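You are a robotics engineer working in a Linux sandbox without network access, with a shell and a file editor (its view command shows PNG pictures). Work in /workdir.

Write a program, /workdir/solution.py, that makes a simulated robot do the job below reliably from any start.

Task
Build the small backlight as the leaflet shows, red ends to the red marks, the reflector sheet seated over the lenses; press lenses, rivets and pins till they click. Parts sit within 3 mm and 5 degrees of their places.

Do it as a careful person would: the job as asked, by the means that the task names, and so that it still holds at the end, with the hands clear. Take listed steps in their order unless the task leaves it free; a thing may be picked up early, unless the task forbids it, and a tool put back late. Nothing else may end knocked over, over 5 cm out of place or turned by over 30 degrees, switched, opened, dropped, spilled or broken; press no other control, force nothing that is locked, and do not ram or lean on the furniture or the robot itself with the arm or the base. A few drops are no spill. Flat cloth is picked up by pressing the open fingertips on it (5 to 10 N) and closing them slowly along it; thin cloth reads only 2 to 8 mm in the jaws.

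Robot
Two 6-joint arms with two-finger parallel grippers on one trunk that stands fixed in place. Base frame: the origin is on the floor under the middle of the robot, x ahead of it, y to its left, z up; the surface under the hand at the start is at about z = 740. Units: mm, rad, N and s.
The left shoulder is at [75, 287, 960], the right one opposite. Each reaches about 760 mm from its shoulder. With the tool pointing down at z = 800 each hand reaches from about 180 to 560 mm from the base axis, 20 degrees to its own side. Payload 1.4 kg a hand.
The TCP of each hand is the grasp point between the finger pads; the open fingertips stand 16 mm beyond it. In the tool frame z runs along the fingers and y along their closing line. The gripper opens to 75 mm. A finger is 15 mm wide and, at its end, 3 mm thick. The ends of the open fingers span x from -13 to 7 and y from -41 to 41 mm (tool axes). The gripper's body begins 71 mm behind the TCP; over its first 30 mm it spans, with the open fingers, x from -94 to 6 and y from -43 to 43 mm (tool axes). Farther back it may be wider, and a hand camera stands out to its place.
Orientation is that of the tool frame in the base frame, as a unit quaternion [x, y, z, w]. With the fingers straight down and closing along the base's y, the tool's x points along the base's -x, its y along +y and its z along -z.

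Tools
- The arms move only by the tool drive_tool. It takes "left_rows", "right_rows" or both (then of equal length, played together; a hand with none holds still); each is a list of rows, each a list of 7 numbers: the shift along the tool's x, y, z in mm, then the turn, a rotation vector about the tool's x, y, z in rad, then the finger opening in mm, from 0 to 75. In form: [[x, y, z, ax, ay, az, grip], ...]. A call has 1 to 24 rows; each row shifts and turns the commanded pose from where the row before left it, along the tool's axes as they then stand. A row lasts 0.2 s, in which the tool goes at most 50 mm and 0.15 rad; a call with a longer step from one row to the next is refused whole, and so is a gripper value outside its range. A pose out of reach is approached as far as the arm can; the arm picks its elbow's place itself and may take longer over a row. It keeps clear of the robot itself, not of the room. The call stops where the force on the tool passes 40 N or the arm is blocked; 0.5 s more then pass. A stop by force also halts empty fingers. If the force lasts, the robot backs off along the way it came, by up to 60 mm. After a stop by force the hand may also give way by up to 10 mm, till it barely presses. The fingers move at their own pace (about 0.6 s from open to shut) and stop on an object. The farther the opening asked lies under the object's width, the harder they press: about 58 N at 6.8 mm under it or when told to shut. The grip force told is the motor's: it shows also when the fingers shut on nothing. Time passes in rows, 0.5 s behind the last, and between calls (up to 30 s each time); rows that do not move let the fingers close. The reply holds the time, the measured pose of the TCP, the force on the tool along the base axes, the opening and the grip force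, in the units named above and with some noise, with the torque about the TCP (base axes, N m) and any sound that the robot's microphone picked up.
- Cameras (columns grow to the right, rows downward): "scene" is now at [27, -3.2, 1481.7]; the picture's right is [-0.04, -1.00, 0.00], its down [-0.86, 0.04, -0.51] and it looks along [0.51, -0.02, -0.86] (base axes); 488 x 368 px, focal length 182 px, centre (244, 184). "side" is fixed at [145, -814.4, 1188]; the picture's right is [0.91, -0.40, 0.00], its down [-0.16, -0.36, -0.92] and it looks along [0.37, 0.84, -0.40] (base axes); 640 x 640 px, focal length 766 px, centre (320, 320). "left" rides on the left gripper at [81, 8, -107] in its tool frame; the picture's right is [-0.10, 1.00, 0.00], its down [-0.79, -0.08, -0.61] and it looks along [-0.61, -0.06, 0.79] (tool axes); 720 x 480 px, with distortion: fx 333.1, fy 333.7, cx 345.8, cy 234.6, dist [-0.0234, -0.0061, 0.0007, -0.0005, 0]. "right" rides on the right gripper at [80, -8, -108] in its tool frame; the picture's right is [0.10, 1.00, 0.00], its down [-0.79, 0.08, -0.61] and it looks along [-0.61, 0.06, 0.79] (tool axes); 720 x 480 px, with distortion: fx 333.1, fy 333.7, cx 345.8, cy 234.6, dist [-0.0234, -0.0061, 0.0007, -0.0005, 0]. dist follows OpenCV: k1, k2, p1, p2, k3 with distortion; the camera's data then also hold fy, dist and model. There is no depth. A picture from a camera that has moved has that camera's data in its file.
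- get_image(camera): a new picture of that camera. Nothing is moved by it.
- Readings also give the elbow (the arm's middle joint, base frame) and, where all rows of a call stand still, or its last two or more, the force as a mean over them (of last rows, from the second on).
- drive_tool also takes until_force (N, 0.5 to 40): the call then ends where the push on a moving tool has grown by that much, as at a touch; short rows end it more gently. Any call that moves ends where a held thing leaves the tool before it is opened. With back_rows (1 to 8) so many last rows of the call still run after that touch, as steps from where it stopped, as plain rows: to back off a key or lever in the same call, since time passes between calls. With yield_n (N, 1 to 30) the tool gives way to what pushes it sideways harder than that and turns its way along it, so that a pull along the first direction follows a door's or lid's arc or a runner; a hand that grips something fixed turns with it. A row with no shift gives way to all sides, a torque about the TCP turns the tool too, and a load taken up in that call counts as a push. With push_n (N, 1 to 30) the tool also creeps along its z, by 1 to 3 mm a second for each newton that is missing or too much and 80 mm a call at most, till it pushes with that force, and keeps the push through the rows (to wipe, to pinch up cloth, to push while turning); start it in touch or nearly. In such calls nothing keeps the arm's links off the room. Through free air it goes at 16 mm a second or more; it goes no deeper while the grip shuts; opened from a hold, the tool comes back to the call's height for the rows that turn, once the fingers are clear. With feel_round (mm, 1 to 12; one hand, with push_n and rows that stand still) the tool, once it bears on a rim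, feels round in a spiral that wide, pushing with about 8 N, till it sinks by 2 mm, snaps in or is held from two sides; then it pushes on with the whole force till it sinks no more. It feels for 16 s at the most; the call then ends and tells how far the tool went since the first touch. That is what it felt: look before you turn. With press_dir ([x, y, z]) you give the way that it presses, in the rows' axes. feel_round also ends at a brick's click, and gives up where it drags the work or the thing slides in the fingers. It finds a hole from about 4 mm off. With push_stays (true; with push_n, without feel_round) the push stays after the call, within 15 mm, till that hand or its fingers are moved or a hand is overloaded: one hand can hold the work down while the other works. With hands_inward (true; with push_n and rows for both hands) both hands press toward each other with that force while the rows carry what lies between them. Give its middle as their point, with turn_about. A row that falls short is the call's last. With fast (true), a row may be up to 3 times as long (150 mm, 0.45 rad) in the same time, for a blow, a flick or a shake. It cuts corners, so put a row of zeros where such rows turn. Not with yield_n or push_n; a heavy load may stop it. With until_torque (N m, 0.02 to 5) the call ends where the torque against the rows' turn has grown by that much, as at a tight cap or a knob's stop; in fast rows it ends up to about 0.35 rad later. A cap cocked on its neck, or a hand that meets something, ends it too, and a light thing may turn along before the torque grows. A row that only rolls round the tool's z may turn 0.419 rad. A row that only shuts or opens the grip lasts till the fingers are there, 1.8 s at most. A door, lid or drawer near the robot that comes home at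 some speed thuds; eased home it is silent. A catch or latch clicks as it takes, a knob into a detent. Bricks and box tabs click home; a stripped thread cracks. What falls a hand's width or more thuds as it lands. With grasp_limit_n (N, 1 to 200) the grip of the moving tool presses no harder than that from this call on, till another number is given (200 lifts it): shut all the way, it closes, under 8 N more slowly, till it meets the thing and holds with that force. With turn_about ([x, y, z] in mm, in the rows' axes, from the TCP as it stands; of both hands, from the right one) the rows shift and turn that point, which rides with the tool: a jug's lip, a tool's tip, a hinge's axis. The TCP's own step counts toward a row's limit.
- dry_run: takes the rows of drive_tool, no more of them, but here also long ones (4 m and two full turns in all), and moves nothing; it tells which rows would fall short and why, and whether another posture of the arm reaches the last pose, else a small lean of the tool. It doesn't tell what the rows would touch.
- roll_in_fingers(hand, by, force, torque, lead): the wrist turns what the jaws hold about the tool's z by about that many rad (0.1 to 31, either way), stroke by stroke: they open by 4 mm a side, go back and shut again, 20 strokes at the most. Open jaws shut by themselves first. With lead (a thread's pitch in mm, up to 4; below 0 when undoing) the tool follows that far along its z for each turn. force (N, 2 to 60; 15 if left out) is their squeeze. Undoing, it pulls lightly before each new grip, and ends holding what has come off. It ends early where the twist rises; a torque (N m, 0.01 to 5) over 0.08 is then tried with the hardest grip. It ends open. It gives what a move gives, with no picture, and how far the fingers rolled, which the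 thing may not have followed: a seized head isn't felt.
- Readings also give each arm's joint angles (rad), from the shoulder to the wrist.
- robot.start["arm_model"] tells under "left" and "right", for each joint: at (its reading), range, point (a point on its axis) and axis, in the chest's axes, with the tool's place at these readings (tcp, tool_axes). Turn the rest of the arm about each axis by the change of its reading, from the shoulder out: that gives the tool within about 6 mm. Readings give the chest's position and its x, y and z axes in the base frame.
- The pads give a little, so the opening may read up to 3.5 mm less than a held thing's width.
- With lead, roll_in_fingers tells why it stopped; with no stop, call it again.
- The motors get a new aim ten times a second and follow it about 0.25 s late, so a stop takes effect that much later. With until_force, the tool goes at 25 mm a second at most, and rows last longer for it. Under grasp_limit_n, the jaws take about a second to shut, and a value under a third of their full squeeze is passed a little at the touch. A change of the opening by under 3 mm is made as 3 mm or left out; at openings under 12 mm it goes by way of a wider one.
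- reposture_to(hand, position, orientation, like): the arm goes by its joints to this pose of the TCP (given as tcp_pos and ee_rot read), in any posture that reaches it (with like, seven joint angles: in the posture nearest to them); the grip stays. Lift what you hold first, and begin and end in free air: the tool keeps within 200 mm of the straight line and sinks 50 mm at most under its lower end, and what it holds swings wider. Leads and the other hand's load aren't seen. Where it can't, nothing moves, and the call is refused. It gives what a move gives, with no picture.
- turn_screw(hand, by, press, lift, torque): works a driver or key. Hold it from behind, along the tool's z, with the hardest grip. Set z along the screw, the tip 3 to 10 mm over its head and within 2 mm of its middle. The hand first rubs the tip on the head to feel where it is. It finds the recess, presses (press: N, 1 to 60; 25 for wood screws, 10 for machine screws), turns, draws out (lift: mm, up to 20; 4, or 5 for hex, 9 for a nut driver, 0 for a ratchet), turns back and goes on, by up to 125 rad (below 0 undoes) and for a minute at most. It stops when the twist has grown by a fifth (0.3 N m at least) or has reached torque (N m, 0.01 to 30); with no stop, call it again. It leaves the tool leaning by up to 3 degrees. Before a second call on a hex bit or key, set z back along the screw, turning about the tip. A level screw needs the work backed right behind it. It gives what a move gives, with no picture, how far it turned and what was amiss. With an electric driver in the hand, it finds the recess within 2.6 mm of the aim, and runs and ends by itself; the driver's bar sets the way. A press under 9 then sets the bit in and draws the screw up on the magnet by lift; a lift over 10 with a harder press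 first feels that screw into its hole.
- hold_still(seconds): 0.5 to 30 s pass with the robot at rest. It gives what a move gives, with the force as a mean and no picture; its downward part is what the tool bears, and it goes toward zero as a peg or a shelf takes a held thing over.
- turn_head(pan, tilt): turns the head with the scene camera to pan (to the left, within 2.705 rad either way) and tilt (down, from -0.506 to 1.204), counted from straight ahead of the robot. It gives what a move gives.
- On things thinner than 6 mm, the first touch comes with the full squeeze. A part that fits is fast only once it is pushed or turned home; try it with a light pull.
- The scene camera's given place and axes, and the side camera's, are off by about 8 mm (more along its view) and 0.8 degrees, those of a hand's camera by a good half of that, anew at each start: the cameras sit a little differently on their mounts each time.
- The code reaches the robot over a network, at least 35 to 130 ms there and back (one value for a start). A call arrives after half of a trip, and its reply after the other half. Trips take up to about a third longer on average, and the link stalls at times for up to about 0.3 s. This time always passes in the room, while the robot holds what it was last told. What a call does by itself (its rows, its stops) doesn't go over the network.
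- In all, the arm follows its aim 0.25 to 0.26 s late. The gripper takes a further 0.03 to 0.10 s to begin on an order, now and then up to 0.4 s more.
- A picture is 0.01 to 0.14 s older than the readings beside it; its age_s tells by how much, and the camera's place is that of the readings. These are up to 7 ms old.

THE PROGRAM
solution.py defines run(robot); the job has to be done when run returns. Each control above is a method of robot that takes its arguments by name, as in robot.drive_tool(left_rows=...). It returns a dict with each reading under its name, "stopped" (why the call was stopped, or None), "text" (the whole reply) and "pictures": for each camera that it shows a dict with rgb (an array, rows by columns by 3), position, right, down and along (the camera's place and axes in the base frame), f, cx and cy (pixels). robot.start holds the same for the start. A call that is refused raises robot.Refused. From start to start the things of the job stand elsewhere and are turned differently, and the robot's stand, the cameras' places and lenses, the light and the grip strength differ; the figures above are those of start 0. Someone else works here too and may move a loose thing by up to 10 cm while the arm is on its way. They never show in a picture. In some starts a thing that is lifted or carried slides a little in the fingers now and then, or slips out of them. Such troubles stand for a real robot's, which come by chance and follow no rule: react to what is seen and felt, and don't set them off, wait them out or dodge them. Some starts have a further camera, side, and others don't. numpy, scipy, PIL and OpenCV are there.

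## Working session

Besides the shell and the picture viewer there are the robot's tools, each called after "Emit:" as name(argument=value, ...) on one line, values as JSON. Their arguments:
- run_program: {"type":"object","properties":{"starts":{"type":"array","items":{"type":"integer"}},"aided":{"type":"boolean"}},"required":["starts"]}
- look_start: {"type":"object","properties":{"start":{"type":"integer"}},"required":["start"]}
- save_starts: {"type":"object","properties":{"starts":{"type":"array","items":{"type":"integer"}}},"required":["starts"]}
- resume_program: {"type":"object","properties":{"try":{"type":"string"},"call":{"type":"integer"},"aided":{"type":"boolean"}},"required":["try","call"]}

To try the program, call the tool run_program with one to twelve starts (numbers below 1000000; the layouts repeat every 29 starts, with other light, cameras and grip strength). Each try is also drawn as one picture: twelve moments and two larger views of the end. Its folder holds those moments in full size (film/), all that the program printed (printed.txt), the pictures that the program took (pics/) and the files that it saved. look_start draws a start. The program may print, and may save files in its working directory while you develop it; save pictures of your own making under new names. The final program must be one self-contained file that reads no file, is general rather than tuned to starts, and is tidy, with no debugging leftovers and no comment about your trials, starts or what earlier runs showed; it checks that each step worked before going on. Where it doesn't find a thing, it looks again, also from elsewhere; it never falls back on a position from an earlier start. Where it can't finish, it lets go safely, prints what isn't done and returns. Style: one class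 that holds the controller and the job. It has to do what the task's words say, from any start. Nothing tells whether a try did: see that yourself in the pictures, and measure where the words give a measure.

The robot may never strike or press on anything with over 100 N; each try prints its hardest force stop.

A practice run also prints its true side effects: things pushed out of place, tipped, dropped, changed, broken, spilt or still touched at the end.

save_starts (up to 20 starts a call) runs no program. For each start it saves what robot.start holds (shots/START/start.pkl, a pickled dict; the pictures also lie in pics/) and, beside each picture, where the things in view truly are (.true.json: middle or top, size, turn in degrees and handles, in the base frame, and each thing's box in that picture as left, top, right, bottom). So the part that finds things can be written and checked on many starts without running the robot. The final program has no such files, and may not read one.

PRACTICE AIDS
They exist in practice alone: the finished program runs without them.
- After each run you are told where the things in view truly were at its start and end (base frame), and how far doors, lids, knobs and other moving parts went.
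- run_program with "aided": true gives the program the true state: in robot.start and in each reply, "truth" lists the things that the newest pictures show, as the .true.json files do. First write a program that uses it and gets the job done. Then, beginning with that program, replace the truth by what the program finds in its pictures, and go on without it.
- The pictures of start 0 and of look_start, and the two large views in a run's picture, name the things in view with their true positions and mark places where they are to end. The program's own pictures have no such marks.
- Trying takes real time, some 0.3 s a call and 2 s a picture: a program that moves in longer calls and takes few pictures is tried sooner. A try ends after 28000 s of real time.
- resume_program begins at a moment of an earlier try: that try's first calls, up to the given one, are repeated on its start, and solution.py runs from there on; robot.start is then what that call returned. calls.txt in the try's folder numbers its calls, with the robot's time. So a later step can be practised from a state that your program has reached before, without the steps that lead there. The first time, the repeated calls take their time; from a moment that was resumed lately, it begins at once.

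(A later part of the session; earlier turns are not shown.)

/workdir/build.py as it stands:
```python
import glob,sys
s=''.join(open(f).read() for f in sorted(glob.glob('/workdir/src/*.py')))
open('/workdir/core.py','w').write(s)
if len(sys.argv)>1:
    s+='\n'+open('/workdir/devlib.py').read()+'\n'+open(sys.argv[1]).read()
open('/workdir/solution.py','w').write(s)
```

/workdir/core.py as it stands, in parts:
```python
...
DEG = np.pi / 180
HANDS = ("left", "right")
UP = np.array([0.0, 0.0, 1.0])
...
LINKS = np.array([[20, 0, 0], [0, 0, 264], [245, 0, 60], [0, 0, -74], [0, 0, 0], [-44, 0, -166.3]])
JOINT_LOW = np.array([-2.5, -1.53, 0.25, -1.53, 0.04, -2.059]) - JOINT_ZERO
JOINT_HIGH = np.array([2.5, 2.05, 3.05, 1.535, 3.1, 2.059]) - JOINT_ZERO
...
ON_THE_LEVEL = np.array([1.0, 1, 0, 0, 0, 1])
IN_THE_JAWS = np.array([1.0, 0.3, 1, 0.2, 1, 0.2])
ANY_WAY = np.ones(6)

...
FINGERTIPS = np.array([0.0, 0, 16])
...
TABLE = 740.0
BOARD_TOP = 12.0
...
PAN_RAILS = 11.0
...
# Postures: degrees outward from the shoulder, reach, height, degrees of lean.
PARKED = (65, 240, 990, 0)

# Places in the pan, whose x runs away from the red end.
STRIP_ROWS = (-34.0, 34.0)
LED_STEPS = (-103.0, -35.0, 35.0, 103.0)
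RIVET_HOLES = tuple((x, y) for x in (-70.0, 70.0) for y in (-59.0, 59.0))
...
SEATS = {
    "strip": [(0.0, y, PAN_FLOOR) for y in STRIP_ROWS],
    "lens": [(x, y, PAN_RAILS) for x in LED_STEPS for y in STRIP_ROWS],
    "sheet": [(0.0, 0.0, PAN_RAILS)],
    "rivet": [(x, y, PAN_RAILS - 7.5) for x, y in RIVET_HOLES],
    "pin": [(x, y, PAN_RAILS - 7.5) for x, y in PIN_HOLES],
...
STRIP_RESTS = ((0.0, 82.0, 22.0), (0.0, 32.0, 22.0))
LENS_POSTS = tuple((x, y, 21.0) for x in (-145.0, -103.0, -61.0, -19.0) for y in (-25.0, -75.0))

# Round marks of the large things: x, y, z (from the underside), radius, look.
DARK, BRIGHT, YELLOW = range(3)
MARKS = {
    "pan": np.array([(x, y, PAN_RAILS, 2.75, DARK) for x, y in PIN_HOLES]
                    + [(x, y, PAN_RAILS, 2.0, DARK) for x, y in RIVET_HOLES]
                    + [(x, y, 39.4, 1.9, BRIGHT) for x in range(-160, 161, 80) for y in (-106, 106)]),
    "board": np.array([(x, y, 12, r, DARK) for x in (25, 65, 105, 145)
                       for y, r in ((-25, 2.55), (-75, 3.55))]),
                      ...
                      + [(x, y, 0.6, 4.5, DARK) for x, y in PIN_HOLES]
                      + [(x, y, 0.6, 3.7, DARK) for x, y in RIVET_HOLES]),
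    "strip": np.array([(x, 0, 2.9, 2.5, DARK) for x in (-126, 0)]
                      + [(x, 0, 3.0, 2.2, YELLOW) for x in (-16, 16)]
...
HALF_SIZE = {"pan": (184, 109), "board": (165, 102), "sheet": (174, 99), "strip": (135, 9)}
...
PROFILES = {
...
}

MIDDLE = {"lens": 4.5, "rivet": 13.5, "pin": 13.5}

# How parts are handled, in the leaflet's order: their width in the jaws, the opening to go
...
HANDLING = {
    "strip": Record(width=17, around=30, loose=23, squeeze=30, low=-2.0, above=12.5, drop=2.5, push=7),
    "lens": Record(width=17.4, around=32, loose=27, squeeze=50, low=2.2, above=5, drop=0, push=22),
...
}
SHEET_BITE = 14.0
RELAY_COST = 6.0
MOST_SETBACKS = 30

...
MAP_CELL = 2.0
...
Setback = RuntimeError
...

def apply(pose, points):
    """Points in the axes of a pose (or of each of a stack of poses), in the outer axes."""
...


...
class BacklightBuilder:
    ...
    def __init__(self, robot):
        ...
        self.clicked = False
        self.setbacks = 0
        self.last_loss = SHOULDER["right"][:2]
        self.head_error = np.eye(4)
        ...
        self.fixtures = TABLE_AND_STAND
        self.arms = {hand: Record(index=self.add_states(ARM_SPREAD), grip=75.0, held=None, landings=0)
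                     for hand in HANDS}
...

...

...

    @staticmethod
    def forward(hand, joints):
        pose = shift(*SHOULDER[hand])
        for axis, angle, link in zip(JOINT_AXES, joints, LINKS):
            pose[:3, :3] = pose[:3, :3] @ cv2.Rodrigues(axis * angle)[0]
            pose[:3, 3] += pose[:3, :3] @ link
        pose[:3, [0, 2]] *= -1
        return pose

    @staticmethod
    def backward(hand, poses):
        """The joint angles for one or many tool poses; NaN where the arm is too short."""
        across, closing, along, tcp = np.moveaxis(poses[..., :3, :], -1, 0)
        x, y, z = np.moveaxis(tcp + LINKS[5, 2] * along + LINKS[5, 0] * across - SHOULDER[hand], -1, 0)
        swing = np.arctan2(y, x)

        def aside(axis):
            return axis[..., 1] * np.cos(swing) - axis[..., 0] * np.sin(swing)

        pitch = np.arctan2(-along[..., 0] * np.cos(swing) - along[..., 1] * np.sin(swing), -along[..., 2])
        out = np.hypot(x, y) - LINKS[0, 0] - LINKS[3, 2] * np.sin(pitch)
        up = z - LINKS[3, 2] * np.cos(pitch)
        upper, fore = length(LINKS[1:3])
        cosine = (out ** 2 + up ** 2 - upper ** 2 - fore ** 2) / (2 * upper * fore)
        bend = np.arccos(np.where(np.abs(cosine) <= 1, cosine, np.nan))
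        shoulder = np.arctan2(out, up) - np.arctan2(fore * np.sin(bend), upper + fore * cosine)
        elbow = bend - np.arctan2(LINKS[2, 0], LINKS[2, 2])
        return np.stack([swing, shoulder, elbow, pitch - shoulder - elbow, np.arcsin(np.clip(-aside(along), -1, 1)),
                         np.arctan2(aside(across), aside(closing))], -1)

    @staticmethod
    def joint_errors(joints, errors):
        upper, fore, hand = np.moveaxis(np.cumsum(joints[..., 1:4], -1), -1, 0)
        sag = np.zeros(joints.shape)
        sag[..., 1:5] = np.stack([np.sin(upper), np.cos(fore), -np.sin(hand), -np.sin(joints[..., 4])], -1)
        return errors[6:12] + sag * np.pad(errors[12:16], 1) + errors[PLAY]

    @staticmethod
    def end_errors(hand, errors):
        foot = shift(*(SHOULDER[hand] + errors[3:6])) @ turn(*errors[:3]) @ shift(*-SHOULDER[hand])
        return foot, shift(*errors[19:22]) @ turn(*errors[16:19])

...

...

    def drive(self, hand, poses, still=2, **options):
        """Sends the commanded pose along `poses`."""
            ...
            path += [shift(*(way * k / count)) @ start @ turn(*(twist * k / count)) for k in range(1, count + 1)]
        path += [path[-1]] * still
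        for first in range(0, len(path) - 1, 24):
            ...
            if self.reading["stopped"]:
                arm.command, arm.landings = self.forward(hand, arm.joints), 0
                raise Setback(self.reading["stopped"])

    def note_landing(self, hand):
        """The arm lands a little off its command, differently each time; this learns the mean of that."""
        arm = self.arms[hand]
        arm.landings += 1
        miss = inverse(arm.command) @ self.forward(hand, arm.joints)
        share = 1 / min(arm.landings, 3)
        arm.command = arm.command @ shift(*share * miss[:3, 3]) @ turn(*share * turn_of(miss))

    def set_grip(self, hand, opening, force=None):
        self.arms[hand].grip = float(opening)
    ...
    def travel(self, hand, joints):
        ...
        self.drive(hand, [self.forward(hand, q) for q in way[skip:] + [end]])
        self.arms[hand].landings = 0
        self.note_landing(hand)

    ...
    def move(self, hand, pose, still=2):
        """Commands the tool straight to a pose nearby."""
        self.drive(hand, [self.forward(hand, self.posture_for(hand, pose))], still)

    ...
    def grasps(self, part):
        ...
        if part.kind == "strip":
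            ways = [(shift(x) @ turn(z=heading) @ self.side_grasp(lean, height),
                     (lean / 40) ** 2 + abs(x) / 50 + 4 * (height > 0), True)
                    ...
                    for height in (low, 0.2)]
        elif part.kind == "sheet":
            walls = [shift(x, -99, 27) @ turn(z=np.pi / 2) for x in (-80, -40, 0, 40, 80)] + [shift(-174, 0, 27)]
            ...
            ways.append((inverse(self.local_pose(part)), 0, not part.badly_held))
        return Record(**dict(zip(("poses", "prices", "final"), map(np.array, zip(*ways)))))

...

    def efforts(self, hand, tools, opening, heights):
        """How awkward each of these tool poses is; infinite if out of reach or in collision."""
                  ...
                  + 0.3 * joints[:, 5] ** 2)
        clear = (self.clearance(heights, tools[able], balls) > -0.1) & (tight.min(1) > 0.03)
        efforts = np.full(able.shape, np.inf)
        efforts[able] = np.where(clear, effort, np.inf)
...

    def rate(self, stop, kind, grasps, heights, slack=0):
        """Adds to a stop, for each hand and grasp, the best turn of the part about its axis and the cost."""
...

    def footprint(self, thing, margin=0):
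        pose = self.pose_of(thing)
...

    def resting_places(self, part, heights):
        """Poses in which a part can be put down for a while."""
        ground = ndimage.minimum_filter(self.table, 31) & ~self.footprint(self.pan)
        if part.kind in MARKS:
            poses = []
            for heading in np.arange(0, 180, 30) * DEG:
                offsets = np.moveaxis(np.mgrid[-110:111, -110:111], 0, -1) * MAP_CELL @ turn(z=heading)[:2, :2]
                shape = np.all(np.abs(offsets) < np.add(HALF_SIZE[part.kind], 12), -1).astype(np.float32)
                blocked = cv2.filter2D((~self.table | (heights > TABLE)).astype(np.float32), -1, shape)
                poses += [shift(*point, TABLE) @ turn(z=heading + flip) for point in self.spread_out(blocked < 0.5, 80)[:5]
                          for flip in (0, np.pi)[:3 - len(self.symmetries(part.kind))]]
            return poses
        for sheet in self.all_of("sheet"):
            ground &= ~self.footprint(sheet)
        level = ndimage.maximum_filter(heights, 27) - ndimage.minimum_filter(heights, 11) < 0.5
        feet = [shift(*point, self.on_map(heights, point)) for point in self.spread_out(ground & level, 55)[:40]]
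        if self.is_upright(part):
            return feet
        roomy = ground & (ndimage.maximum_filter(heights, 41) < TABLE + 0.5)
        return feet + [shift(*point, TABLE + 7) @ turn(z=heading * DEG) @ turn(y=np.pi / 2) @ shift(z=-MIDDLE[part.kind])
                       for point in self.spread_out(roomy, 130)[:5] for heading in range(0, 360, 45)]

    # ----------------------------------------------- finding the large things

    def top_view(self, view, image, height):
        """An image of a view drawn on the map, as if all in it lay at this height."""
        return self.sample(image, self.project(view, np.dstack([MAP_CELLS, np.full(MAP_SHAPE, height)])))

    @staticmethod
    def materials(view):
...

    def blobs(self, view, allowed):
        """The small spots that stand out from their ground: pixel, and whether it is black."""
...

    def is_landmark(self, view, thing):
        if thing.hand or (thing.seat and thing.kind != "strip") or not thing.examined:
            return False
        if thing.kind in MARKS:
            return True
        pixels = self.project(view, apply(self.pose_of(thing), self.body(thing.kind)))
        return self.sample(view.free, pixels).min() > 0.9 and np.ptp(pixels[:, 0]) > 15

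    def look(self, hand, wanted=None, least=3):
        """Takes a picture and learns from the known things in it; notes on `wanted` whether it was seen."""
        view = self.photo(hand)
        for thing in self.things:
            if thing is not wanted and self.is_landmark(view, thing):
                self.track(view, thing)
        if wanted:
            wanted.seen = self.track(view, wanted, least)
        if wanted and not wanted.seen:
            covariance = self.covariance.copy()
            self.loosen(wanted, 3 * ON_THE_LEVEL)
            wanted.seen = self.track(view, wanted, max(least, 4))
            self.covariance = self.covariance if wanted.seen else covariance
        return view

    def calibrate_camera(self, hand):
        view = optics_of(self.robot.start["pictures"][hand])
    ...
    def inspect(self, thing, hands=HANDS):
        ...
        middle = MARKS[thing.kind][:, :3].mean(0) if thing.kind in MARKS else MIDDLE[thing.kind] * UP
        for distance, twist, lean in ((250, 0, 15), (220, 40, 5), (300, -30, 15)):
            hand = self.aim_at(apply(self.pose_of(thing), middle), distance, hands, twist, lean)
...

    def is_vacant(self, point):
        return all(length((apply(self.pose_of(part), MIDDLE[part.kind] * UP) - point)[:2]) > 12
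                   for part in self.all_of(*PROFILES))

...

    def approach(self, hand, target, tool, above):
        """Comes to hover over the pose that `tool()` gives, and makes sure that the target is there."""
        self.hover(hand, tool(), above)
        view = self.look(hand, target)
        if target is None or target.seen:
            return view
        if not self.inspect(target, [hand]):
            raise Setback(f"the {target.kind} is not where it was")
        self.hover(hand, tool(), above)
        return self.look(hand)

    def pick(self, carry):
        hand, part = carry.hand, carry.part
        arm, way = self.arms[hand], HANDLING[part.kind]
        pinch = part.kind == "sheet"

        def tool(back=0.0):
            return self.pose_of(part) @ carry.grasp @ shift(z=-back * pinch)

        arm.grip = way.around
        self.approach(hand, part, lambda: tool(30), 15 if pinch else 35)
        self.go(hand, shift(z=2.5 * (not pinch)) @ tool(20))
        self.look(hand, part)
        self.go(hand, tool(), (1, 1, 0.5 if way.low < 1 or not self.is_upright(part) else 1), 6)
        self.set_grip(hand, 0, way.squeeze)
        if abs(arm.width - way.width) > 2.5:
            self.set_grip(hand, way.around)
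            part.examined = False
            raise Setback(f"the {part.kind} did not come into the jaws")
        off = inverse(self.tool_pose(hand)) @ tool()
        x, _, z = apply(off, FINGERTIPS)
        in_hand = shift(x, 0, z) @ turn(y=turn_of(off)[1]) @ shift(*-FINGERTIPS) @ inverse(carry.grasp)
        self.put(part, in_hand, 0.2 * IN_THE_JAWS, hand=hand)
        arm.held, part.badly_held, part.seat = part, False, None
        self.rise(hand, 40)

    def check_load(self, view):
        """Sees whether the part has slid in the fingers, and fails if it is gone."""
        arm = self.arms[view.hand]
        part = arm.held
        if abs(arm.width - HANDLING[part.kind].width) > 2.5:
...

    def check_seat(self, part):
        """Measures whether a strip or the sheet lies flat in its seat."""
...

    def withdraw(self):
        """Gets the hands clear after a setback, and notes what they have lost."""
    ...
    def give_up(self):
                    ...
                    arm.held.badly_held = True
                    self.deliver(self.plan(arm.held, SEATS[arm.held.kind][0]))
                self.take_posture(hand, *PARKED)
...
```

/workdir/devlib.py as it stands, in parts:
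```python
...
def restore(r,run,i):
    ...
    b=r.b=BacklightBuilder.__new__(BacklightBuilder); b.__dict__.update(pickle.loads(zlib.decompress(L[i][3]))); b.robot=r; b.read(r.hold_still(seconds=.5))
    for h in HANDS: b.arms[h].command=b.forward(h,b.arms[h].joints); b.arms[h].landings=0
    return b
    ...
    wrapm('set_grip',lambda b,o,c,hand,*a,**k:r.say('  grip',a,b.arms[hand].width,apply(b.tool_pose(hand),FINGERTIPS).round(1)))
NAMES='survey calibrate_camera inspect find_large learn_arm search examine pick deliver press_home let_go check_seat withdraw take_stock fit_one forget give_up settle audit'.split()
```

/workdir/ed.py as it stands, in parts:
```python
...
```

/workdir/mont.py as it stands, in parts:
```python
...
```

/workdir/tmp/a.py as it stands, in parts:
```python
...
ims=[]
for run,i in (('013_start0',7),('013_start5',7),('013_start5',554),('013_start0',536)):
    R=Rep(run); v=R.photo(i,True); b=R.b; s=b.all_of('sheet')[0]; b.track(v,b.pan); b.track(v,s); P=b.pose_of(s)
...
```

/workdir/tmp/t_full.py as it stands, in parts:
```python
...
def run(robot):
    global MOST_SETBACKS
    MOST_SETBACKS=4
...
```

```bash
cd /workdir && cp -r src src_013
python3 - <<'E'
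from ed import *
sub('00','0.25, -1.53, 0.04','0.45, -1.53, 0.04')
sub('00','''grip=75.0, held=None, landings=0)''','''grip=75.0, held=None, lag=np.eye(4))''')
sub('00','''def apply(pose, points):''','''def part_of(pose, share):
    return shift(*share * pose[:3, 3]) @ turn(*share * turn_of(pose))


def apply(pose, points):''')
sub('00','''for y in (-25.0, -75.0))
''','''for y in (-25.0, -75.0))
BOARD_HOLES = tuple((x, -75.0, BOARD_TOP - 9) for x in (25.0, 65.0, 105.0, 145.0))
''')
sub('00','''                      + [(x, y, 0.6, 3.7, DARK) for x, y in RIVET_HOLES]),''','''                      + [(x, y, 0.6, 3.7, DARK) for x, y in RIVET_HOLES]
                      + [(x, y, 0.6, 1.5, DARK) for x in (-35, 35) for y in (-16, -8, 8, 16)]),''')
cut('40','    def drive(','        path += [path[-1]] * still','''    def drive(self, hand, poses, still=2, pace=48, **options):
        """Sends the commanded pose along `poses`, by at most `pace` mm a row."""
        arm = self.arms[hand]
        path = [arm.command]
        for pose in poses:
            start, step = path[-1], inverse(path[-1]) @ pose
            count = int(max(length(step[:3, 3]) / pace, length(turn_of(step)) / 0.147)) + 1
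            path += [start @ part_of(step, k / count) for k in range(1, count + 1)]
''')
sub('40','''                arm.command, arm.landings = self.forward(hand, arm.joints), 0
''','''                arm.command, arm.lag = self.forward(hand, arm.joints), np.eye(4)
''')
cut('40','    def note_landing','    def set_grip','''    def note_landing(self, hand):
        """The arm lands a little off its command. Most of that recurs in the next move, a little of it for good."""
        arm = self.arms[hand]
        miss = inverse(arm.command) @ self.forward(hand, arm.joints)
        arm.command, arm.lag = arm.command @ part_of(miss, 0.05), part_of(miss, 0.65)

''')
sub('40','''        self.arms[hand].landings = 0
''','')
sub('40','''        self.drive(hand, [self.forward(hand, self.posture_for(hand, pose))], still)''','''        self.drive(hand, [self.forward(hand, self.posture_for(hand, pose)) @ inverse(self.arms[hand].lag)], still, 14)''')

# planner
cut('45','            ways = [(shift(x) @ turn(z=heading) @ self.side_grasp(lean, height),','        elif part.kind == "sheet":','''            ways = [(shift(x) @ turn(z=heading) @ self.side_grasp(lean, low), (lean / 40) ** 2 + abs(x) / 50, True)
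                    for x in (-60, -15, 15, 60) for heading in (0, np.pi) for lean in range(-25, 51, 5)]
''')
sub('00','low=-2.0, above=12.5','low=0.4, above=12.5')
sub('45','''    def efforts(self, hand, tools, opening, heights):''','''    def efforts(self, hand, tools, opening, heights, slack=0):''')
sub('45','''        clear = (self.clearance(heights, tools[able], balls) > -0.1) & (tight.min(1) > 0.03)
''','''        clear = ((self.clearance(heights, tools[able], balls) > -3 * slack) & (room > -slack)
                 & (tight.min(1) > 0.03 * (1 - slack)))
''')
cut('45','    def rate(','    def footprint','''    @staticmethod
    def stop_at(pose, parent=None, price=0.0, above=3.0, drop=0.0, seat=None):
        """A pose on a part's way, and how far above it the part is lined up and let go."""
        return Record(pose=pose, parent=parent, price=price, above=above, drop=drop, seat=seat)

    def stop_at_seat(self, kind, seat):
        parent, pose = self.pan, shift(*seat)
        if kind == "lens":
            parent = next(strip for strip in self.all_of("strip") if strip.seat and strip.seat[1] == seat[1])
            pose = shift(*np.subtract(seat, parent.seat))
        return self.stop_at(pose, parent, 0, HANDLING[kind].above, HANDLING[kind].drop, seat)

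    def rate(self, stop, part, grasps, heights, slack):
        """Adds to a stop, for each hand and grasp, the best turn of the part about its axis and the cost."""
        turns, way = self.symmetries(part.kind), HANDLING[part.kind]
        stop.place = self.pose_of(stop.parent) @ stop.pose
        tools = shift(z=stop.drop * (part.kind == "sheet")) @ stop.place @ turns[:, None] @ grasps.poses
        efforts = np.array([self.efforts(hand, tools, way.loose if stop.seat else way.around, heights, slack)
                            for hand in HANDS])
        stop.turns, stop.costs = turns[efforts.argmin(1)], efforts.min(1) + (grasps.prices + stop.price) / 2
        if stop.seat:
            stop.costs[:, ~grasps.final] = np.inf
        return stop

    def plan(self, part, seat, relays=True, slack=0):
        """The next carry that brings a part to a seat, if need be by way of resting places."""
        heights, grasps = self.height_map(without=[part]), self.grasps(part)
        stops = [self.stop_at(self.pose_of(part)), self.stop_at_seat(part.kind, seat)]
        here, *stops = (self.rate(stop, part, grasps, heights, slack) for stop in stops)
        if part.hand:
            here.costs[:], here.turns[:] = np.inf, np.eye(4)
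            here.costs[HANDS.index(part.hand), -1] = 0
        if relays and (here.costs + stops[0].costs).min() > RELAY_COST + 3:
            stops += [self.rate(stop, part, grasps, heights, slack) for stop in self.resting_places(part, heights)]
        costs = np.array([stop.costs + length((stop.place - stops[0].place)[:2, 3]) / 400 for stop in stops])
        onward = np.where(np.arange(len(stops)) == 0, 0, 1000.0 if part.hand else np.inf)[:, None, None]
        for _ in range(3):
            relayed = (costs + (costs + onward).min(0)).min((1, 2), keepdims=True) + RELAY_COST
            onward = np.minimum(onward, relayed)
        total = here.costs + costs + onward
        stop, hand, grasp = np.unravel_index(total.argmin(), total.shape)
        return Record(part=part, cost=total.min(), hand=HANDS[hand], stop=stops[stop],
                      grasp=here.turns[hand, grasp] @ grasps.poses[grasp],
                      end=stops[stop].pose @ stops[stop].turns[hand, grasp] @ inverse(here.turns[hand, grasp]))

    def next_carry(self, part, seat):
        """Plans with full clearances, and where that leaves no way, with tighter ones."""
        for slack in (0, 0.5, 1)[2 * bool(part.hand):]:
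            carry = self.plan(part, seat, slack=slack)
            if np.isfinite(carry.cost):
                return carry
        raise Setback(f"no hand can bring a {part.kind} to its place")

''')
cut('45','    def resting_places',None,'''    def resting_places(self, part, heights):
        """The stops at which a part can be put down for a while."""
        if part.kind in MARKS:
            poses = []
            for heading in np.arange(0, 180, 30) * DEG:
                offsets = np.moveaxis(np.mgrid[-110:111, -110:111], 0, -1) * MAP_CELL @ turn(z=heading)[:2, :2]
                shape = np.all(np.abs(offsets) < np.add(HALF_SIZE[part.kind], 12), -1).astype(np.float32)
                blocked = cv2.filter2D((~self.table | (heights > TABLE)).astype(np.float32), -1, shape)
                poses += [shift(*point, TABLE) @ turn(z=heading + flip) for point in self.spread_out(blocked < 0.5, 80)[:5]
                          for flip in (0, np.pi)[:3 - len(self.symmetries(part.kind))]]
            return [self.stop_at(pose, above=6, drop=2.5) for pose in poses]
        (board,), (sheet,) = self.all_of("board"), self.all_of("sheet")
        ground = ndimage.minimum_filter(self.table, 31) & ~self.footprint(self.pan) & ~self.footprint(sheet)
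        level = ndimage.maximum_filter(heights, 27) - ndimage.minimum_filter(heights, 11) < 0.5
        stops = [self.stop_at(shift(*point, self.on_map(heights, point)), price=3 if self.is_upright(part) else 8)
                 for point in self.spread_out(ground & level, 70)[:25]]
        if part.kind == "lens":
            snug = [self.stop_at(shift(x, 0, PAN_RAILS), self.pan) for x in LED_STEPS]
        else:
            snug = [self.stop_at(shift(*hole), board, above=12, drop=1.5) for hole in BOARD_HOLES]
        stops += [stop for stop in snug if self.is_vacant(apply(self.pose_of(stop.parent), stop.pose[:3, 3]), part)]
        if self.is_upright(part):
            return stops
        roomy = ground & (ndimage.maximum_filter(heights, 41) < TABLE + 0.5)
        tilt = 110 if self.pose_of(part)[2, 2] < -0.9 else 90
        return stops + [self.stop_at(shift(*point, TABLE) @ self.lying(part.kind, heading, tilt), price=3)
                        for point in self.spread_out(roomy, 130)[:5] for heading in range(0, 360, 45)]

''')
cut('50','    @staticmethod\n    def postures','    def blobs','''    @staticmethod
    def lying(kind, heading, tilt):
        """The pose of a round part that is tilted on level ground, with its middle over the origin."""
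        pose = turn(y=tilt * DEG) @ shift(z=-MIDDLE[kind])
        section = np.insert(PROFILES[kind], 1, 0, axis=1)
        return turn(z=heading * DEG) @ shift(z=-apply(pose, section)[:, 2].min()) @ pose

    def postures(self, kind):
        """The ways in which a round part can rest, the upright one first."""
        return [self.lying(kind, heading, tilt) for tilt in TILTS[kind] for heading in range(0, 360, 15 if tilt % 180 else 360)]

''')
sub('00','''MIDDLE = {"lens": 4.5, "rivet": 13.5, "pin": 13.5}
''','''# The middle of their thick part, and the tilts in degrees at which they can rest.
MIDDLE = {"lens": 4.5, "rivet": 13.5, "pin": 13.5}
TILTS = {"lens": (0,), "rivet": (0, 55, 90, 180), "pin": (0, 90)}
''')
sub('55','''    def is_vacant(self, point):
        return all(length((apply(self.pose_of(part), MIDDLE[part.kind] * UP) - point)[:2]) > 12
                   for part in self.all_of(*PROFILES))''','''    def is_vacant(self, point, but=None):
        return all(length((apply(self.pose_of(part), MIDDLE[part.kind] * UP) - point)[:2]) > 12
                   for part in self.all_of(*PROFILES) if part is not but)''')
sub('45','''        return Record(**dict(zip(("poses", "prices", "final"), map(np.array, zip(*ways)))))''','''        poses, prices, final = map(np.array, zip(*ways))
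        variety = np.random.default_rng(part.failures).uniform(0, min(3 * part.failures, 9), len(prices))
        return Record(poses=poses, prices=prices + variety, final=final)''')
E
grep -n "failures" src/*; python3 - <<'E'
import sys; sys.path.insert(0,'/workdir')
import importlib.util,numpy as np
exec(''.join(open(f).read() for f in sorted(__import__('glob').glob('/workdir/src_013/*.py'))))
print([round(p[2,3]+ (p[2,2]*13.5),1) for p in BacklightBuilder.postures('rivet')])
E
```

```text
src/20_filter.py:22:                       examined=False, badly_held=False, seen=False, failures=0)
src/45_plan.py:91:        variety = np.random.default_rng(part.failures).uniform(0, min(3 * part.failures, 9), len(prices))
src/60_job.py:170:        return seat, min(loose, key=lambda part: (not part.hand, part.failures // 2, self.plan(part, seat, False).cost))
src/60_job.py:177:        part.failures += 1
[np.float64(13.5), np.float64(8.3), np.float64(8.3), np.float64(8.3), np.float64(8.3), np.float64(8.3), np.float64(8.3), np.float64(8.3), np.float64(8.3), np.float64(8.3), np.float64(8.3), np.float64(8.3), np.float64(8.3), np.float64(8.3), np.float64(8.3), np.float64(8.3), np.float64(8.3), np.float64(8.3), np.float64(8.3), np.float64(8.3), np.float64(8.3), np.float64(8.3), np.float64(8.3), np.float64(8.3), np.float64(8.3), np.float64(7.0), np.float64(7.0), np.float64(7.0), np.float64(7.0), np.float64(7.0), np.float64(7.0), np.float64(7.0), np.float64(7.0), np.float64(7.0), np.float64(7.0), np.float64(7.0), np.float64(7.0), np.float64(7.0), np.float64(7.0), np.float64(7.0), np.float64(7.0), np.float64(7.0), np.float64(7.0), np.float64(7.0), np.float64(7.0), np.float64(7.0), np.float64(7.0), np.float64(7.0), np.float64(7.0), np.float64(4.5)]
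```

```bash
cd /workdir && python3 - <<'E'
from ed import *
sub('45','''        tools = shift(z=stop.drop * (part.kind == "sheet")) @ stop.place @ turns[:, None] @ grasps.poses''','''        tools = shift(z=max(stop.drop - DEEPER * (not part.hand), 0)) @ stop.place @ turns[:, None] @ grasps.poses''')
sub('45','''np.random.default_rng(part.failures).uniform(0, min(3 * part.failures, 9), len(prices))''','''np.random.default_rng(self.failures + part.index[0]).uniform(0, min(2 * self.failures, 9), len(prices))''')
sub('20',', seen=False, failures=0)',', seen=False)')
sub('00','        self.setbacks = 0\n','        self.setbacks = self.failures = 0\n')
sub('00','''SHEET_BITE = 14.0
''','''SHEET_BITE = 14.0
DEEPER = 2.2
''')
sub('00','MOST_SETBACKS = 30','MOST_FAILURES = 12')
cut('60','    def approach','    def check_seat','''    def approach(self, hand, target, tool, above):
        """Comes to hover over the pose that `tool()` gives, and makes sure that the target is there."""
        self.hover(hand, tool(), above)
        view = self.look(hand, target)
        if target is None or target.seen:
            return view
        if not self.inspect(target, [hand]):
            raise Setback(f"the {target.kind} is not where it was")
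        self.hover(hand, tool(), above)
        return self.look(hand)

    def pick(self, carry):
        """Takes up a part. A lens on its post has to be taken too low to be pressed on with that hold."""
        hand, part = carry.hand, carry.part
        arm, way = self.arms[hand], HANDLING[part.kind]
        pinch = part.kind == "sheet"
        on_post = part.kind == "lens" and tuple(part.rest[:3, 3]) in LENS_POSTS

        def tool(back=0.0):
            return self.pose_of(part) @ carry.grasp @ shift(z=-back * pinch)

        arm.grip = way.around
        self.approach(hand, part, lambda: tool(30), 15 if pinch else 35)
        self.go(hand, shift(z=2.5 * (not pinch)) @ tool(20))
        self.look(hand, part)
        self.go(hand, shift(z=-DEEPER * on_post) @ tool(), (1, 1, 0.8 if self.is_upright(part) else 0.5), 5)
        if part.kind == "strip":
            self.move(hand, shift(z=-DEEPER) @ tool())
        self.set_grip(hand, 0, way.squeeze)
        if abs(arm.width - way.width) > 2.5:
            self.set_grip(hand, way.around)
            part.examined = False
            raise Setback(f"the {part.kind} did not come into the jaws")
        off = inverse(self.tool_pose(hand)) @ tool()
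        x, _, z = apply(off, FINGERTIPS)
        in_hand = shift(x, 0, z) @ turn(y=turn_of(off)[1]) @ shift(*-FINGERTIPS) @ inverse(carry.grasp)
        self.put(part, in_hand, IN_THE_PINCH if pinch else 0.2 * IN_THE_JAWS, hand=hand)
        arm.held, part.badly_held, part.seat = part, on_post, None
        self.rise(hand, 40)

    def check_load(self, view):
        """Sees whether the part has slid in the fingers, and fails if it is gone."""
        arm = self.arms[view.hand]
        part = arm.held
        if abs(arm.width - HANDLING[part.kind].width) > 2.5:
            raise Setback(f"the {part.kind} has slipped")
        if part.kind != "lens":
            self.loosen(part, 1.5 * IN_THE_JAWS)
            self.track(view, part, 5 if part.kind == "sheet" else 2)

    def deliver(self, carry):
        """Brings the held part to a stop and lets go of it, unless it doesn't go home there."""
        hand, part, stop = carry.hand, carry.part, carry.stop

        def tool(height, aside=(0, 0)):
            return shift(*aside, height) @ self.pose_of(stop.parent) @ carry.end @ inverse(self.local_pose(part))

        target = self.chain(stop.parent)[-1] if stop.parent and part.kind != "sheet" else None
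        self.check_load(self.approach(hand, target, lambda: tool(stop.above), 30))
        self.go(hand, tool(stop.above + 2))
        if stop.seat or stop.above > 10:
            self.check_load(self.look(hand))
        if stop.seat and HANDLING[part.kind].push:
            if not self.press_home(hand, tool):
                part.badly_held = True
                self.failures += 1
                return self.rise(hand, 35)
        else:
            self.go(hand, tool(stop.above), (0.7, 0.7, 3), 3 * (stop.above > 10))
            self.go(hand, tool(stop.drop + 0.5))
            self.move(hand, tool(stop.drop - 1.5), still=0)
        self.let_go(hand, carry.end, stop.parent)
        part.seat = stop.seat
        if stop.seat and part.kind in MARKS:
            self.check_seat(part)
        elif stop.seat and not self.clicked:
            part.seat = None
            raise Setback(f"the {part.kind} has come off again")

    def press_home(self, hand, tool):
        """Presses the held part into its seat, after a miss where that most likely still is; tells whether it went."""
        arm = self.arms[hand]
        part, way = arm.held, HANDLING[arm.held.kind]

        def off_seat():
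            return apply(self.tool_pose(hand), FINGERTIPS) - apply(tool(0), FINGERTIPS)

        def is_home():
            return self.clicked if part.kind in PROFILES else off_seat()[2] < 4.5

        offsets = np.moveaxis(np.mgrid[-20:21, -20:21], 0, -1) / 4
        belief = np.exp(-0.5 * (length(offsets) / 1.3) ** 2 - 0.5 * (offsets @ tool(0)[:2, 1] / 0.9) ** 2)
        self.clicked = False
        for attempt in range(4):
            aim = offsets.reshape(-1, 2)[ndimage.gaussian_filter(belief, 2.5).argmax()]
            self.go(hand, tool(way.above, aim), (0.7, 0.7, 2), 3)
            if attempt % 2:
                self.loosen(self.pan, 0.5 * ON_THE_LEVEL)
                self.check_load(self.look(hand))
            unloaded, height = arm.force[2], way.above - 4
            self.go(hand, tool(height, aim), (0.5, 0.5, 3), 3)
            landed = off_seat()[:2]
            while (not is_home() and arm.force[2] - unloaded < way.push and height > -40
                   and length(off_seat()[:2] - landed) < 5):
                height -= np.clip((way.push - 2 - arm.force[2] + unloaded) / 2.4, 3, 6.5)
                self.move(hand, tool(height, aim), still=1)
            if is_home() and height < -6:
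                self.move(hand, tool(height / 2, aim), still=0)
            if is_home():
                self.loosen(self.pan, 0.3 * ON_THE_LEVEL)
                return True
            belief *= 1 - 0.85 * np.exp(-0.5 * (length(offsets - landed) / 0.8) ** 2)
        return False

    def let_go(self, hand, pose, parent):
        arm = self.arms[hand]
        part = arm.held
        self.set_grip(hand, HANDLING[part.kind].loose)
        arm.held = None
        self.put(part, pose, ON_THE_LEVEL, parent)
        if part.kind == "sheet":
            self.go(hand, self.tool_pose(hand) @ shift(z=-30))
        self.rise(hand, 35)

''')
cut('60','        return seat, min(loose',None,'''        return seat, min(loose, key=lambda part: (not part.hand, self.plan(part, seat, False).cost))

    def fit_one(self, kind):
        """Brings one part of a kind to its seat."""
        if kind in self.lacking() and not any(arm.held for arm in self.arms.values()):
            self.search([kind])
        seat, part = self.next_pair(kind)
        for _ in range(6):
            if not part.hand:
                self.pick(self.next_carry(part, seat))
            self.deliver(self.next_carry(part, seat))
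            if part.seat:
                return
        raise Setback(f"a {kind} does not get to its place")

    def build(self):
        self.survey()
        for kind in HANDLING:
            while self.free_seats(kind):
                try:
                    if self.failures:
                        self.withdraw()
                        self.take_stock()
                    self.fit_one(kind)
                    self.failures = 0
                except (Setback, self.robot.Refused) as setback:
                    print("Setback:", setback)
                    self.setbacks, self.failures = self.setbacks + 1, self.failures + 1
                    if self.failures > MOST_FAILURES:
                        raise
        self.make_room_for(None)

''')
sub('70','self.deliver(self.plan(arm.held, SEATS[arm.held.kind][0]))','self.deliver(self.next_carry(arm.held, SEATS[arm.held.kind][0]))')
cut('55','    def is_landmark','    def calibrate_camera','''    def is_landmark(self, view, thing):
        if thing.hand or (thing.seat and thing.kind in PROFILES) or not thing.examined:
            return False
        if thing.kind in MARKS:
            return True
        pixels = self.project(view, apply(self.pose_of(thing), self.body(thing.kind)))
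        return self.sample(view.free, pixels).min() > 0.9 and np.ptp(pixels[:, 0]) > 15

    def look(self, hand, wanted=None, least=3):
        """Takes a picture and learns from the known things in it; notes on each whether it was seen."""
        view = self.photo(hand)
        for thing in self.things:
            thing.seen = thing is not wanted and self.is_landmark(view, thing) and self.track(view, thing)
        if wanted:
            wanted.seen = self.track(view, wanted, least)
            wanted.seen |= any(sheet.seen and sheet.parent is wanted for sheet in self.all_of("sheet"))
        if wanted and not wanted.seen:
            covariance = self.covariance.copy()
            self.loosen(wanted, 3 * ON_THE_LEVEL)
            wanted.seen = self.track(view, wanted, max(least, 4))
            self.covariance = self.covariance if wanted.seen else covariance
        return view

''')
E
sed -i 's/MOST_SETBACKS/MOST_FAILURES/g; s/MOST_FAILURES=4/MOST_FAILURES=5/' tmp/t_full.py
sed -i 's/b.arms\[h\].landings=0/b.arms[h].lag=np.eye(4)/' devlib.py
grep -n "sheet" runs/013_start5/dev.txt | sed 's/  */ /g' | cut -c1-200 | tail -12
(python3 tmp/pl.py $(seq 0 14) > tmp/pl1.txt 2>&1 & python3 tmp/pl.py $(seq 15 28) > tmp/pl2.txt 2>&1; wait); cat tmp/pl1.txt tmp/pl2.txt
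```

```text
12:[7 19s] look left ('sheet', True) sheet#10:14/0.08/d3.1
14:[9 22s] look left pan#9:8/0.13/d0.8 sheet#10:7/0.08/d1.4
17:[15 32s] look left sheet#10:14/0.09/d0.5
521:[455 635s] look left ('pan', True) sheet#10:5/0.09/d1.6 pin#26:60/0.25/d1.6 pan#9:8/0.24/d0.5
604:[523 717s] fit_one sheet
605:[523 717s] pick left sheet#10[448. 581.4 740. ]y3t0 cost5.6 lean52 -> (0.0, 0.0, 11.0)
606:[525 721s] look left ('sheet', True) sheet#10:4/0.05/d2.1
608:[527 722s] look left ('sheet', True) sheet#10:11/0.10/d0.6
616:[534 731s] deliver left sheet#10[445. 581.7 779.1]y3t0 cost5.6 lean52 -> (0.0, 0.0, 11.0)
635:[552 757s] check_seat sheet#10[434.2 212.2 751. ]y-94t0
636:[552 757s] inspect sheet#10[434.2 212.2 751. ]y-94t0
637:[554 760s] look left ('sheet', True) pan#9:11/0.15/d0.4 rivet#22:46/0.38/d0.3 sheet#10:11/0.22/d0.9
0: | l3/35 l4/45 | r1/28 l1/36 r0/20 l1/36 l2/44 r1/28 l2/44 l3/48 | linf/57 | l2/40 r13/44>l0/16 r1/20 r19/58>l0/12 4
1: | l1/15 l2/20 | l0/16 l0/20 l0/20 l0/20 l1/24 l1/28 l1/28 l1/32 | linf/57 | l1/28 l1/36 r1/32 l3/40 2
2: | r2/35 r1/30 | r0/20 r1/32 r2/40 l2/44 r0/16 r1/20 r2/32 r4/48 | linf/57 | r1/32 r4/48 r4/48 r18/58>l0/12 3
3: | l4/40 l5/50 | r1/36 l1/40 l2/40 r1/24 l2/48 r1/32 r2/44 l3/52 | linf/57 | l1/32 l5/48 r1/32 r4/44 2
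4: | l3/35 l4/40 | l1/32 l1/36 l2/40 l2/44 r1/28 r2/36 l2/44 l3/52 | linf/57 | l0/24 l0/20 r1/28 r21/62>l0/8 3
5: | l1/10 l2/20 | l0/16 l0/20 l0/20 l0/20 r1/24 l1/24 l1/28 l1/32 | linf/57 | l1/36 l3/44 r1/24 r6/48 2
6: | l3/35 l5/40 | l1/36 l1/36 l2/40 l2/44 r1/24 r1/32 l3/48 l3/52 | linf/57 | l0/24 l9/48 r1/24 r6/48 2
7: | l2/20 l2/25 | l0/20 l0/24 l1/24 l1/28 l1/28 l1/32 l1/32 l1/36 | linf/57 | l1/24 l2/36 l3/44 r21/62>l0/12 3
8: | l2/20 l2/25 | l0/20 l0/20 l1/24 l1/24 r1/28 l1/28 l1/32 l2/40 | linf/57 | l1/24 l1/36 r1/28 r8/52 2
9: | l1/20 l2/30 | l0/24 l1/24 r0/16 l1/28 l1/28 r1/24 l1/32 l2/36 | linf/57 | r1/36 l6/48 r0/20 r3/40 2
10: | l2/10 l2/15 | l0/20 l0/20 l0/20 l0/20 l0/20 l1/24 l1/28 l1/32 | linf/57 | l1/20 l1/16 l2/44 r10/20>l2/36 3
11: | l1/15 l1/25 | l0/20 l0/20 l0/20 l0/24 l1/24 l1/28 r1/32 l1/28 | linf/57 | l2/44 l10/56 r1/32 r20/58>l0/12 4
12: | l2/20 l2/25 | l0/20 l0/24 l1/24 l1/28 l1/28 l1/32 l1/32 l2/40 | linf/57 | l0/20 l2/40 r1/32 l4/44 2
13: | r4/45 r2/40 | r1/32 l2/40 l2/40 l3/48 r0/24 r1/32 r3/48 l4/52 | linf/57 | l0/16 l0/20 l1/32 r5/48 2
14: | r9/5>l2/10 r9/5>l2/5 | l2/44 l2/48 r2/36 l3/52 r1/28 r2/36 r1/20 r2/28 | linf/57 | l0/24 l3/44 r1/24 r2/36 3
15: | l2/35 l4/35 | r1/28 l1/28 l1/32 r0/20 l2/36 r1/28 r2/36 l2/40 | linf/57 | r1/36 r9/52 r3/48 r10/56 4
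16: | l4/40 r10/10>l3/20 | r1/24 r1/28 l2/40 r0/12 l2/44 r1/20 r1/28 r3/40 | linf/57 | r1/32 l1/28 r1/32 r11/56 3
17: | l2/30 l3/45 | l1/32 l1/32 l1/36 l2/36 r1/28 r2/36 r1/20 r2/28 | linf/57 | l0/20 l10/56 r1/24 r2/40 3
18: | l3/35 l4/45 | r1/32 l1/36 l1/36 r0/20 l2/44 r1/28 l2/44 l3/48 | linf/57 | l0/24 r16/48>l0/16 r1/20 r3/40 3
19: | l2/5 l2/10 | l0/12 l0/12 l0/12 l0/12 l0/16 l0/16 l1/16 l1/20 | linf/57 | l0/16 l0/16 r1/32 r11/52 3
20: | l4/45 r10/15>l3/20 | r0/24 r1/28 r0/12 r2/36 l2/44 r1/20 r1/28 r3/40 | linf/57 | l0/24 r3/48 r0/12 r2/40 3
21: | l3/20 l2/25 | l0/24 l0/24 l1/24 l1/28 l1/28 l1/32 l1/32 l1/36 | linf/57 | l1/24 l1/24 l2/40 r21/58>l0/8 3
22: | l4/40 l5/50 | l2/40 l2/44 r1/28 l3/44 l3/48 r1/36 r3/44 l3/52 | linf/57 | l1/28 l1/28 r1/28 r6/48 2
23: | l1/5 l1/10 | l0/12 l0/12 l0/16 l0/16 l0/16 l0/16 l1/20 l1/24 | linf/57 | l0/12 l1/28 r2/32 r11/52 3
24: | l1/10 l2/20 | l0/16 l0/16 l0/20 l0/20 l1/24 l1/24 l1/28 l1/32 | linf/57 | l0/12 l1/32 r1/28 l2/32 2
25: | l3/35 l5/45 | r1/24 l1/32 l1/36 l2/44 r0/20 r1/28 l2/44 l3/48 | linf/57 | l1/24 r11/28>l0/16 r2/40 r21/59>l0/8 4
26: | r3/35 r2/35 | r1/24 r1/36 l2/44 l3/48 r0/16 r1/24 r2/40 l4/52 | linf/57 | l1/28 r12/44>l1/20 r1/20 r11/52 4
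27: | l12/5 r14/0>l6/5 | l1/32 l1/32 r1/24 l1/36 r0/16 r1/24 r0/8 r2/16 | linf/57 | l0/20 r2/44 r0/12 r1/40 3
28: | l2/20 l2/25 | l0/20 l0/24 l1/24 l1/28 l1/28 l1/32 l1/32 l2/36 | linf/57 | l0/16 l0/12 r1/32 l4/48 2
```

```bash
cd /workdir && python3 - <<'E'
from ed import *
sub('45','''        tools = shift(z=max(stop.drop - DEEPER * (not part.hand), 0)) @ stop.place @ turns[:, None] @ grasps.poses''','''        lift = stop.drop if part.hand or part.kind != "strip" else 0
        tools = shift(z=lift) @ stop.place @ turns[:, None] @ grasps.poses''')
sub('00','''ANY_WAY = np.ones(6)''','''IN_THE_PINCH = np.array([1.0, 1, 1, 10, 5, 5])
ANY_WAY = np.ones(6)''')
E
python3 - <<'E'
import sys; sys.path.insert(0,'/workdir')
from rp import *
import time
for run in ['013_start5','013_start0']:
    R=Rep(run); b=R.b
    for i in R.pics:
        if not 510<i<550: continue
        v=R.photo(i,True); t=b.arms[v.hand].held
        if not t or t.kind!='sheet': continue
        b.put(t,t.rest,IN_THE_PINCH,hand=v.hand); rec=spy_absorb(b); t0=time.time()
        ok=b.track(v,t,5); P=b.pose_of(t)
        print(run,i,ok,b.state[t.index]*[1,1,1,57,57,57],[(len(r[1]),np.median(r[3]).round(2),r[3].max().round(2)) for r in rec],apply(P,[0,0,13.5]),np.degrees(np.arccos(P[2,2])).round(1),tru(R,i,'sheet'),round(time.time()-t0,1)); del b.absorb
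E
(python3 tmp/pl.py $(seq 0 14) > tmp/pl1.txt 2>&1 & python3 tmp/pl.py $(seq 15 28) > tmp/pl2.txt 2>&1; wait); cat tmp/pl1.txt tmp/pl2.txt | cut -d'|' -f1,4 | tr '\n' ' '
```

```text
013_start5 536 True [-0.51 -1.47 -0.35  2.12 -0.44 -0.78] [(8, np.float64(0.3), np.float64(2.84))] [435.13 212.28 817.37] 1.9 [([435.0, 211.0, 818.0], -94.0, 2, [798.0, 837.0])] 0.0
013_start5 538 True [-0.72 -1.57 -1.56  1.91 -0.28 -0.63] [(5, np.float64(0.16), np.float64(0.73))] [438.4  102.71 930.79] 54.3 [([437.0, 101.0, 931.0], -75.0, 54, [762.0, 1099.0])] 0.0
013_start5 540 True [-0.29 -1.11 -1.47  2.1  -0.49 -0.68] [(6, np.float64(0.21), np.float64(0.58))] [535.26 102.67 885.61] 35.0 [([534.0, 101.0, 886.0], -54.0, 35, [766.0, 1005.0])] 0.0
013_start5 542 True [-0.75 -1.32 -0.8   2.15  0.08 -0.62] [(9, np.float64(0.2), np.float64(2.51))] [431.09 214.57 815.49] 2.0 [([432.0, 214.0, 815.0], -93.0, 2, [796.0, 835.0])] 0.0
013_start5 544 True [-0.47 -1.36 -1.06  2.11 -0.01 -0.69] [(9, np.float64(0.36), np.float64(0.7))] [434.   212.61 787.62] 2.0 [([435.0, 212.0, 787.0], -94.0, 2, [768.0, 807.0])] 0.0
013_start0 520 True [-1.24  1.25 -0.71 -2.71 -0.42 -0.04] [(11, np.float64(0.16), np.float64(1.1))] [482.72 123.59 810.48] 2.4 [([484.0, 123.0, 810.0], 93.0, 2, [792.0, 828.0])] 0.1
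013_start0 522 True [-0.43  1.64 -1.42 -2.39 -1.1  -0.14] [(7, np.float64(0.38), np.float64(1.06))] [537.03 168.71 923.01] 53.8 [([539.0, 167.0, 922.0], 157.0, 53, [767.0, 1076.0])] 0.0
013_start0 524 True [-1.22  1.37 -0.87 -2.65 -0.47  0.03] [(12, np.float64(0.19), np.float64(0.85))] [486.12 120.19 811.81] 2.3 [([488.0, 121.0, 811.0], 93.0, 2, [792.0, 831.0])] 0.0
013_start0 526 True [-1.3   1.32 -0.69 -2.72 -0.43  0.01] [(13, np.float64(0.21), np.float64(0.9))] [486.22 124.49 784.94] 2.6 [([488.0, 124.0, 785.0], 93.0, 3, [766.0, 804.0])] 0.0
0: | l4/51  1: | l7/52  2: | l8/52  3: | l4/51  4: | l8/51  5: | l6/52  6: | l8/52  7: | l5/51  8: | l5/52  9: | l5/52  10: | l18/51>l5/51  11: | l17/57>l3/52  12: | l6/51  13: | l19/51>l6/51  14: | l4/52  15: | l16/57>l4/51  16: | l18/52>l5/51  17: | l15/52>l4/52  18: | l7/51  19: | l5/52  20: | l9/52  21: | l5/51  22: | l6/52  23: | l18/51>l5/52  24: | l5/52  25: | l5/52  26: | l5/52  27: | l3/52  28: | l7/52  
```

```bash
cd /workdir && python3 - <<'E'
import sys; sys.path.insert(0,'/workdir')
from rp import *
S={}
for run in ['013_start5','013_start0']:
    R=Rep(run); b=R.b
    for i in R.pics:
        if i<125: continue
        v=R.photo(i,True)
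        if b.arms[v.hand].held and b.arms[v.hand].held.kind=='sheet': continue
        if not b.track(v,b.pan): continue
        cov=any(s.seat for s in b.all_of('sheet'))
        for kind in PROFILES:
            if kind!='lens' and not cov: continue
            for seat in SEATS[kind]:
                P=b.pose_of(b.pan)@shift(*seat); px=b.project(v,apply(P,b.body(kind)))
                sight=v.camera[:3,3]-P[:3,3]
                if b.sample(v.free,px).min()<.9 or np.ptp(px[:,0])<15 or sight[2]<.6*length(sight): continue
                f=b.fit_outline(v,kind,P,3); m=b.search_outline(v,kind,P,3)[1]
                S.setdefault((kind,cov,seat not in b.free_seats(kind)),[]).append((f.share,m))
for k in sorted(S): a=np.array(S[k]); print(k,len(a),np.percentile(a[:,0],[0,5,25,50,75,95,100]),np.percentile(a[:,1],[0,5,25,50,75,95,100]))
E
```

```text
('lens', False, False) 93 [0.05 0.09 0.11 0.19 0.27 0.33 0.45] [0.06 0.09 0.11 0.17 0.26 0.31 0.42]
('lens', False, True) 18 [0.69 0.74 0.81 0.85 0.88 0.91 0.93] [0.58 0.6  0.65 0.66 0.69 0.72 0.73]
('lens', True, True) 78 [0.51 0.6  0.76 0.85 0.89 0.94 0.97] [0.48 0.5  0.54 0.59 0.64 0.67 0.71]
('pin', True, False) 40 [0.06 0.08 0.11 0.14 0.17 0.21 0.24] [0.04 0.09 0.12 0.15 0.19 0.21 0.25]
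('pin', True, True) 3 [0.75 0.76 0.77 0.79 0.82 0.84 0.85] [0.39 0.4  0.42 0.44 0.45 0.46 0.46]
('rivet', True, False) 18 [0.05 0.06 0.09 0.12 0.15 0.19 0.25] [0.   0.03 0.09 0.14 0.15 0.18 0.19]
('rivet', True, True) 14 [0.86 0.86 0.9  0.92 0.94 0.99 1.  ] [0.78 0.8  0.84 0.88 0.91 0.97 0.98]
```

```bash
cd /workdir && python3 - <<'E'
from ed import *
sub('00','''PARKED = (65, 240, 990, 0)
''','''PARKED = (65, 240, 990, 0)

# Ways to look at a thing: distance, degrees of twist and degrees of lean.
VIEWPOINTS = ((250, 0, 15), (220, 40, 5), (300, -30, 15))
''')
sub('55','in ((250, 0, 15), (220, 40, 5), (300, -30, 15)):','in VIEWPOINTS:')
sub('60','''    def withdraw(self):''','''    def count_seated(self):
        """Looks whether all round parts that were fitted are still there."""
        unseen = [part for part in self.all_of(*PROFILES) if part.seat]
        for distance, twist, lean in VIEWPOINTS * 2:
            middle = np.mean([self.pose_of(part)[:3, 3] for part in unseen], 0)
            view = self.look(self.aim_at(middle, distance, twist=twist, lean=lean), self.pan)
            unseen = [part for part in unseen if self.fit_outline(view, part.kind, self.pose_of(part), 4).share < 0.55]
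            if not unseen:
                return
        for thing in unseen if self.pan.seen else [self.pan]:
            thing.examined, thing.seat = False, None
        raise Setback(f"a {unseen[0].kind} is missing from its seat")

    def withdraw(self):''')
sub('60','''                    self.failures = 0
''','''                    self.failures = 0
                    if kind in PROFILES and not self.free_seats(kind):
                        self.count_seated()
''')
E
sed -i 's/ settle audit/ count_seated/' devlib.py
cat > jumps.py <<'E'
"""truth changes over a run"""
import sys; from rp import *
L=load_log(sys.argv[1]); lo,hi=map(int,sys.argv[2:4]) if len(sys.argv)>2 else (0,9999); K={}
for i,e in enumerate(L):
    for t in e[2].get('truth') or []:
        n=t['name'].split()[-1]; c=np.array(t['centre']); old=K.setdefault(n,[])
        if not any(length(c-o)<2 for o in old):
            old.append(c)
            if lo<=i<=hi and (c[2]<772 or len(sys.argv)>4): print(i,n,c.astype(int),int(t['yaw']),t.get('tilt',''),end='; ')
E
python3 build.py tmp/t_full.py; python3 -c "import solution"
```

```text
(no output)
```

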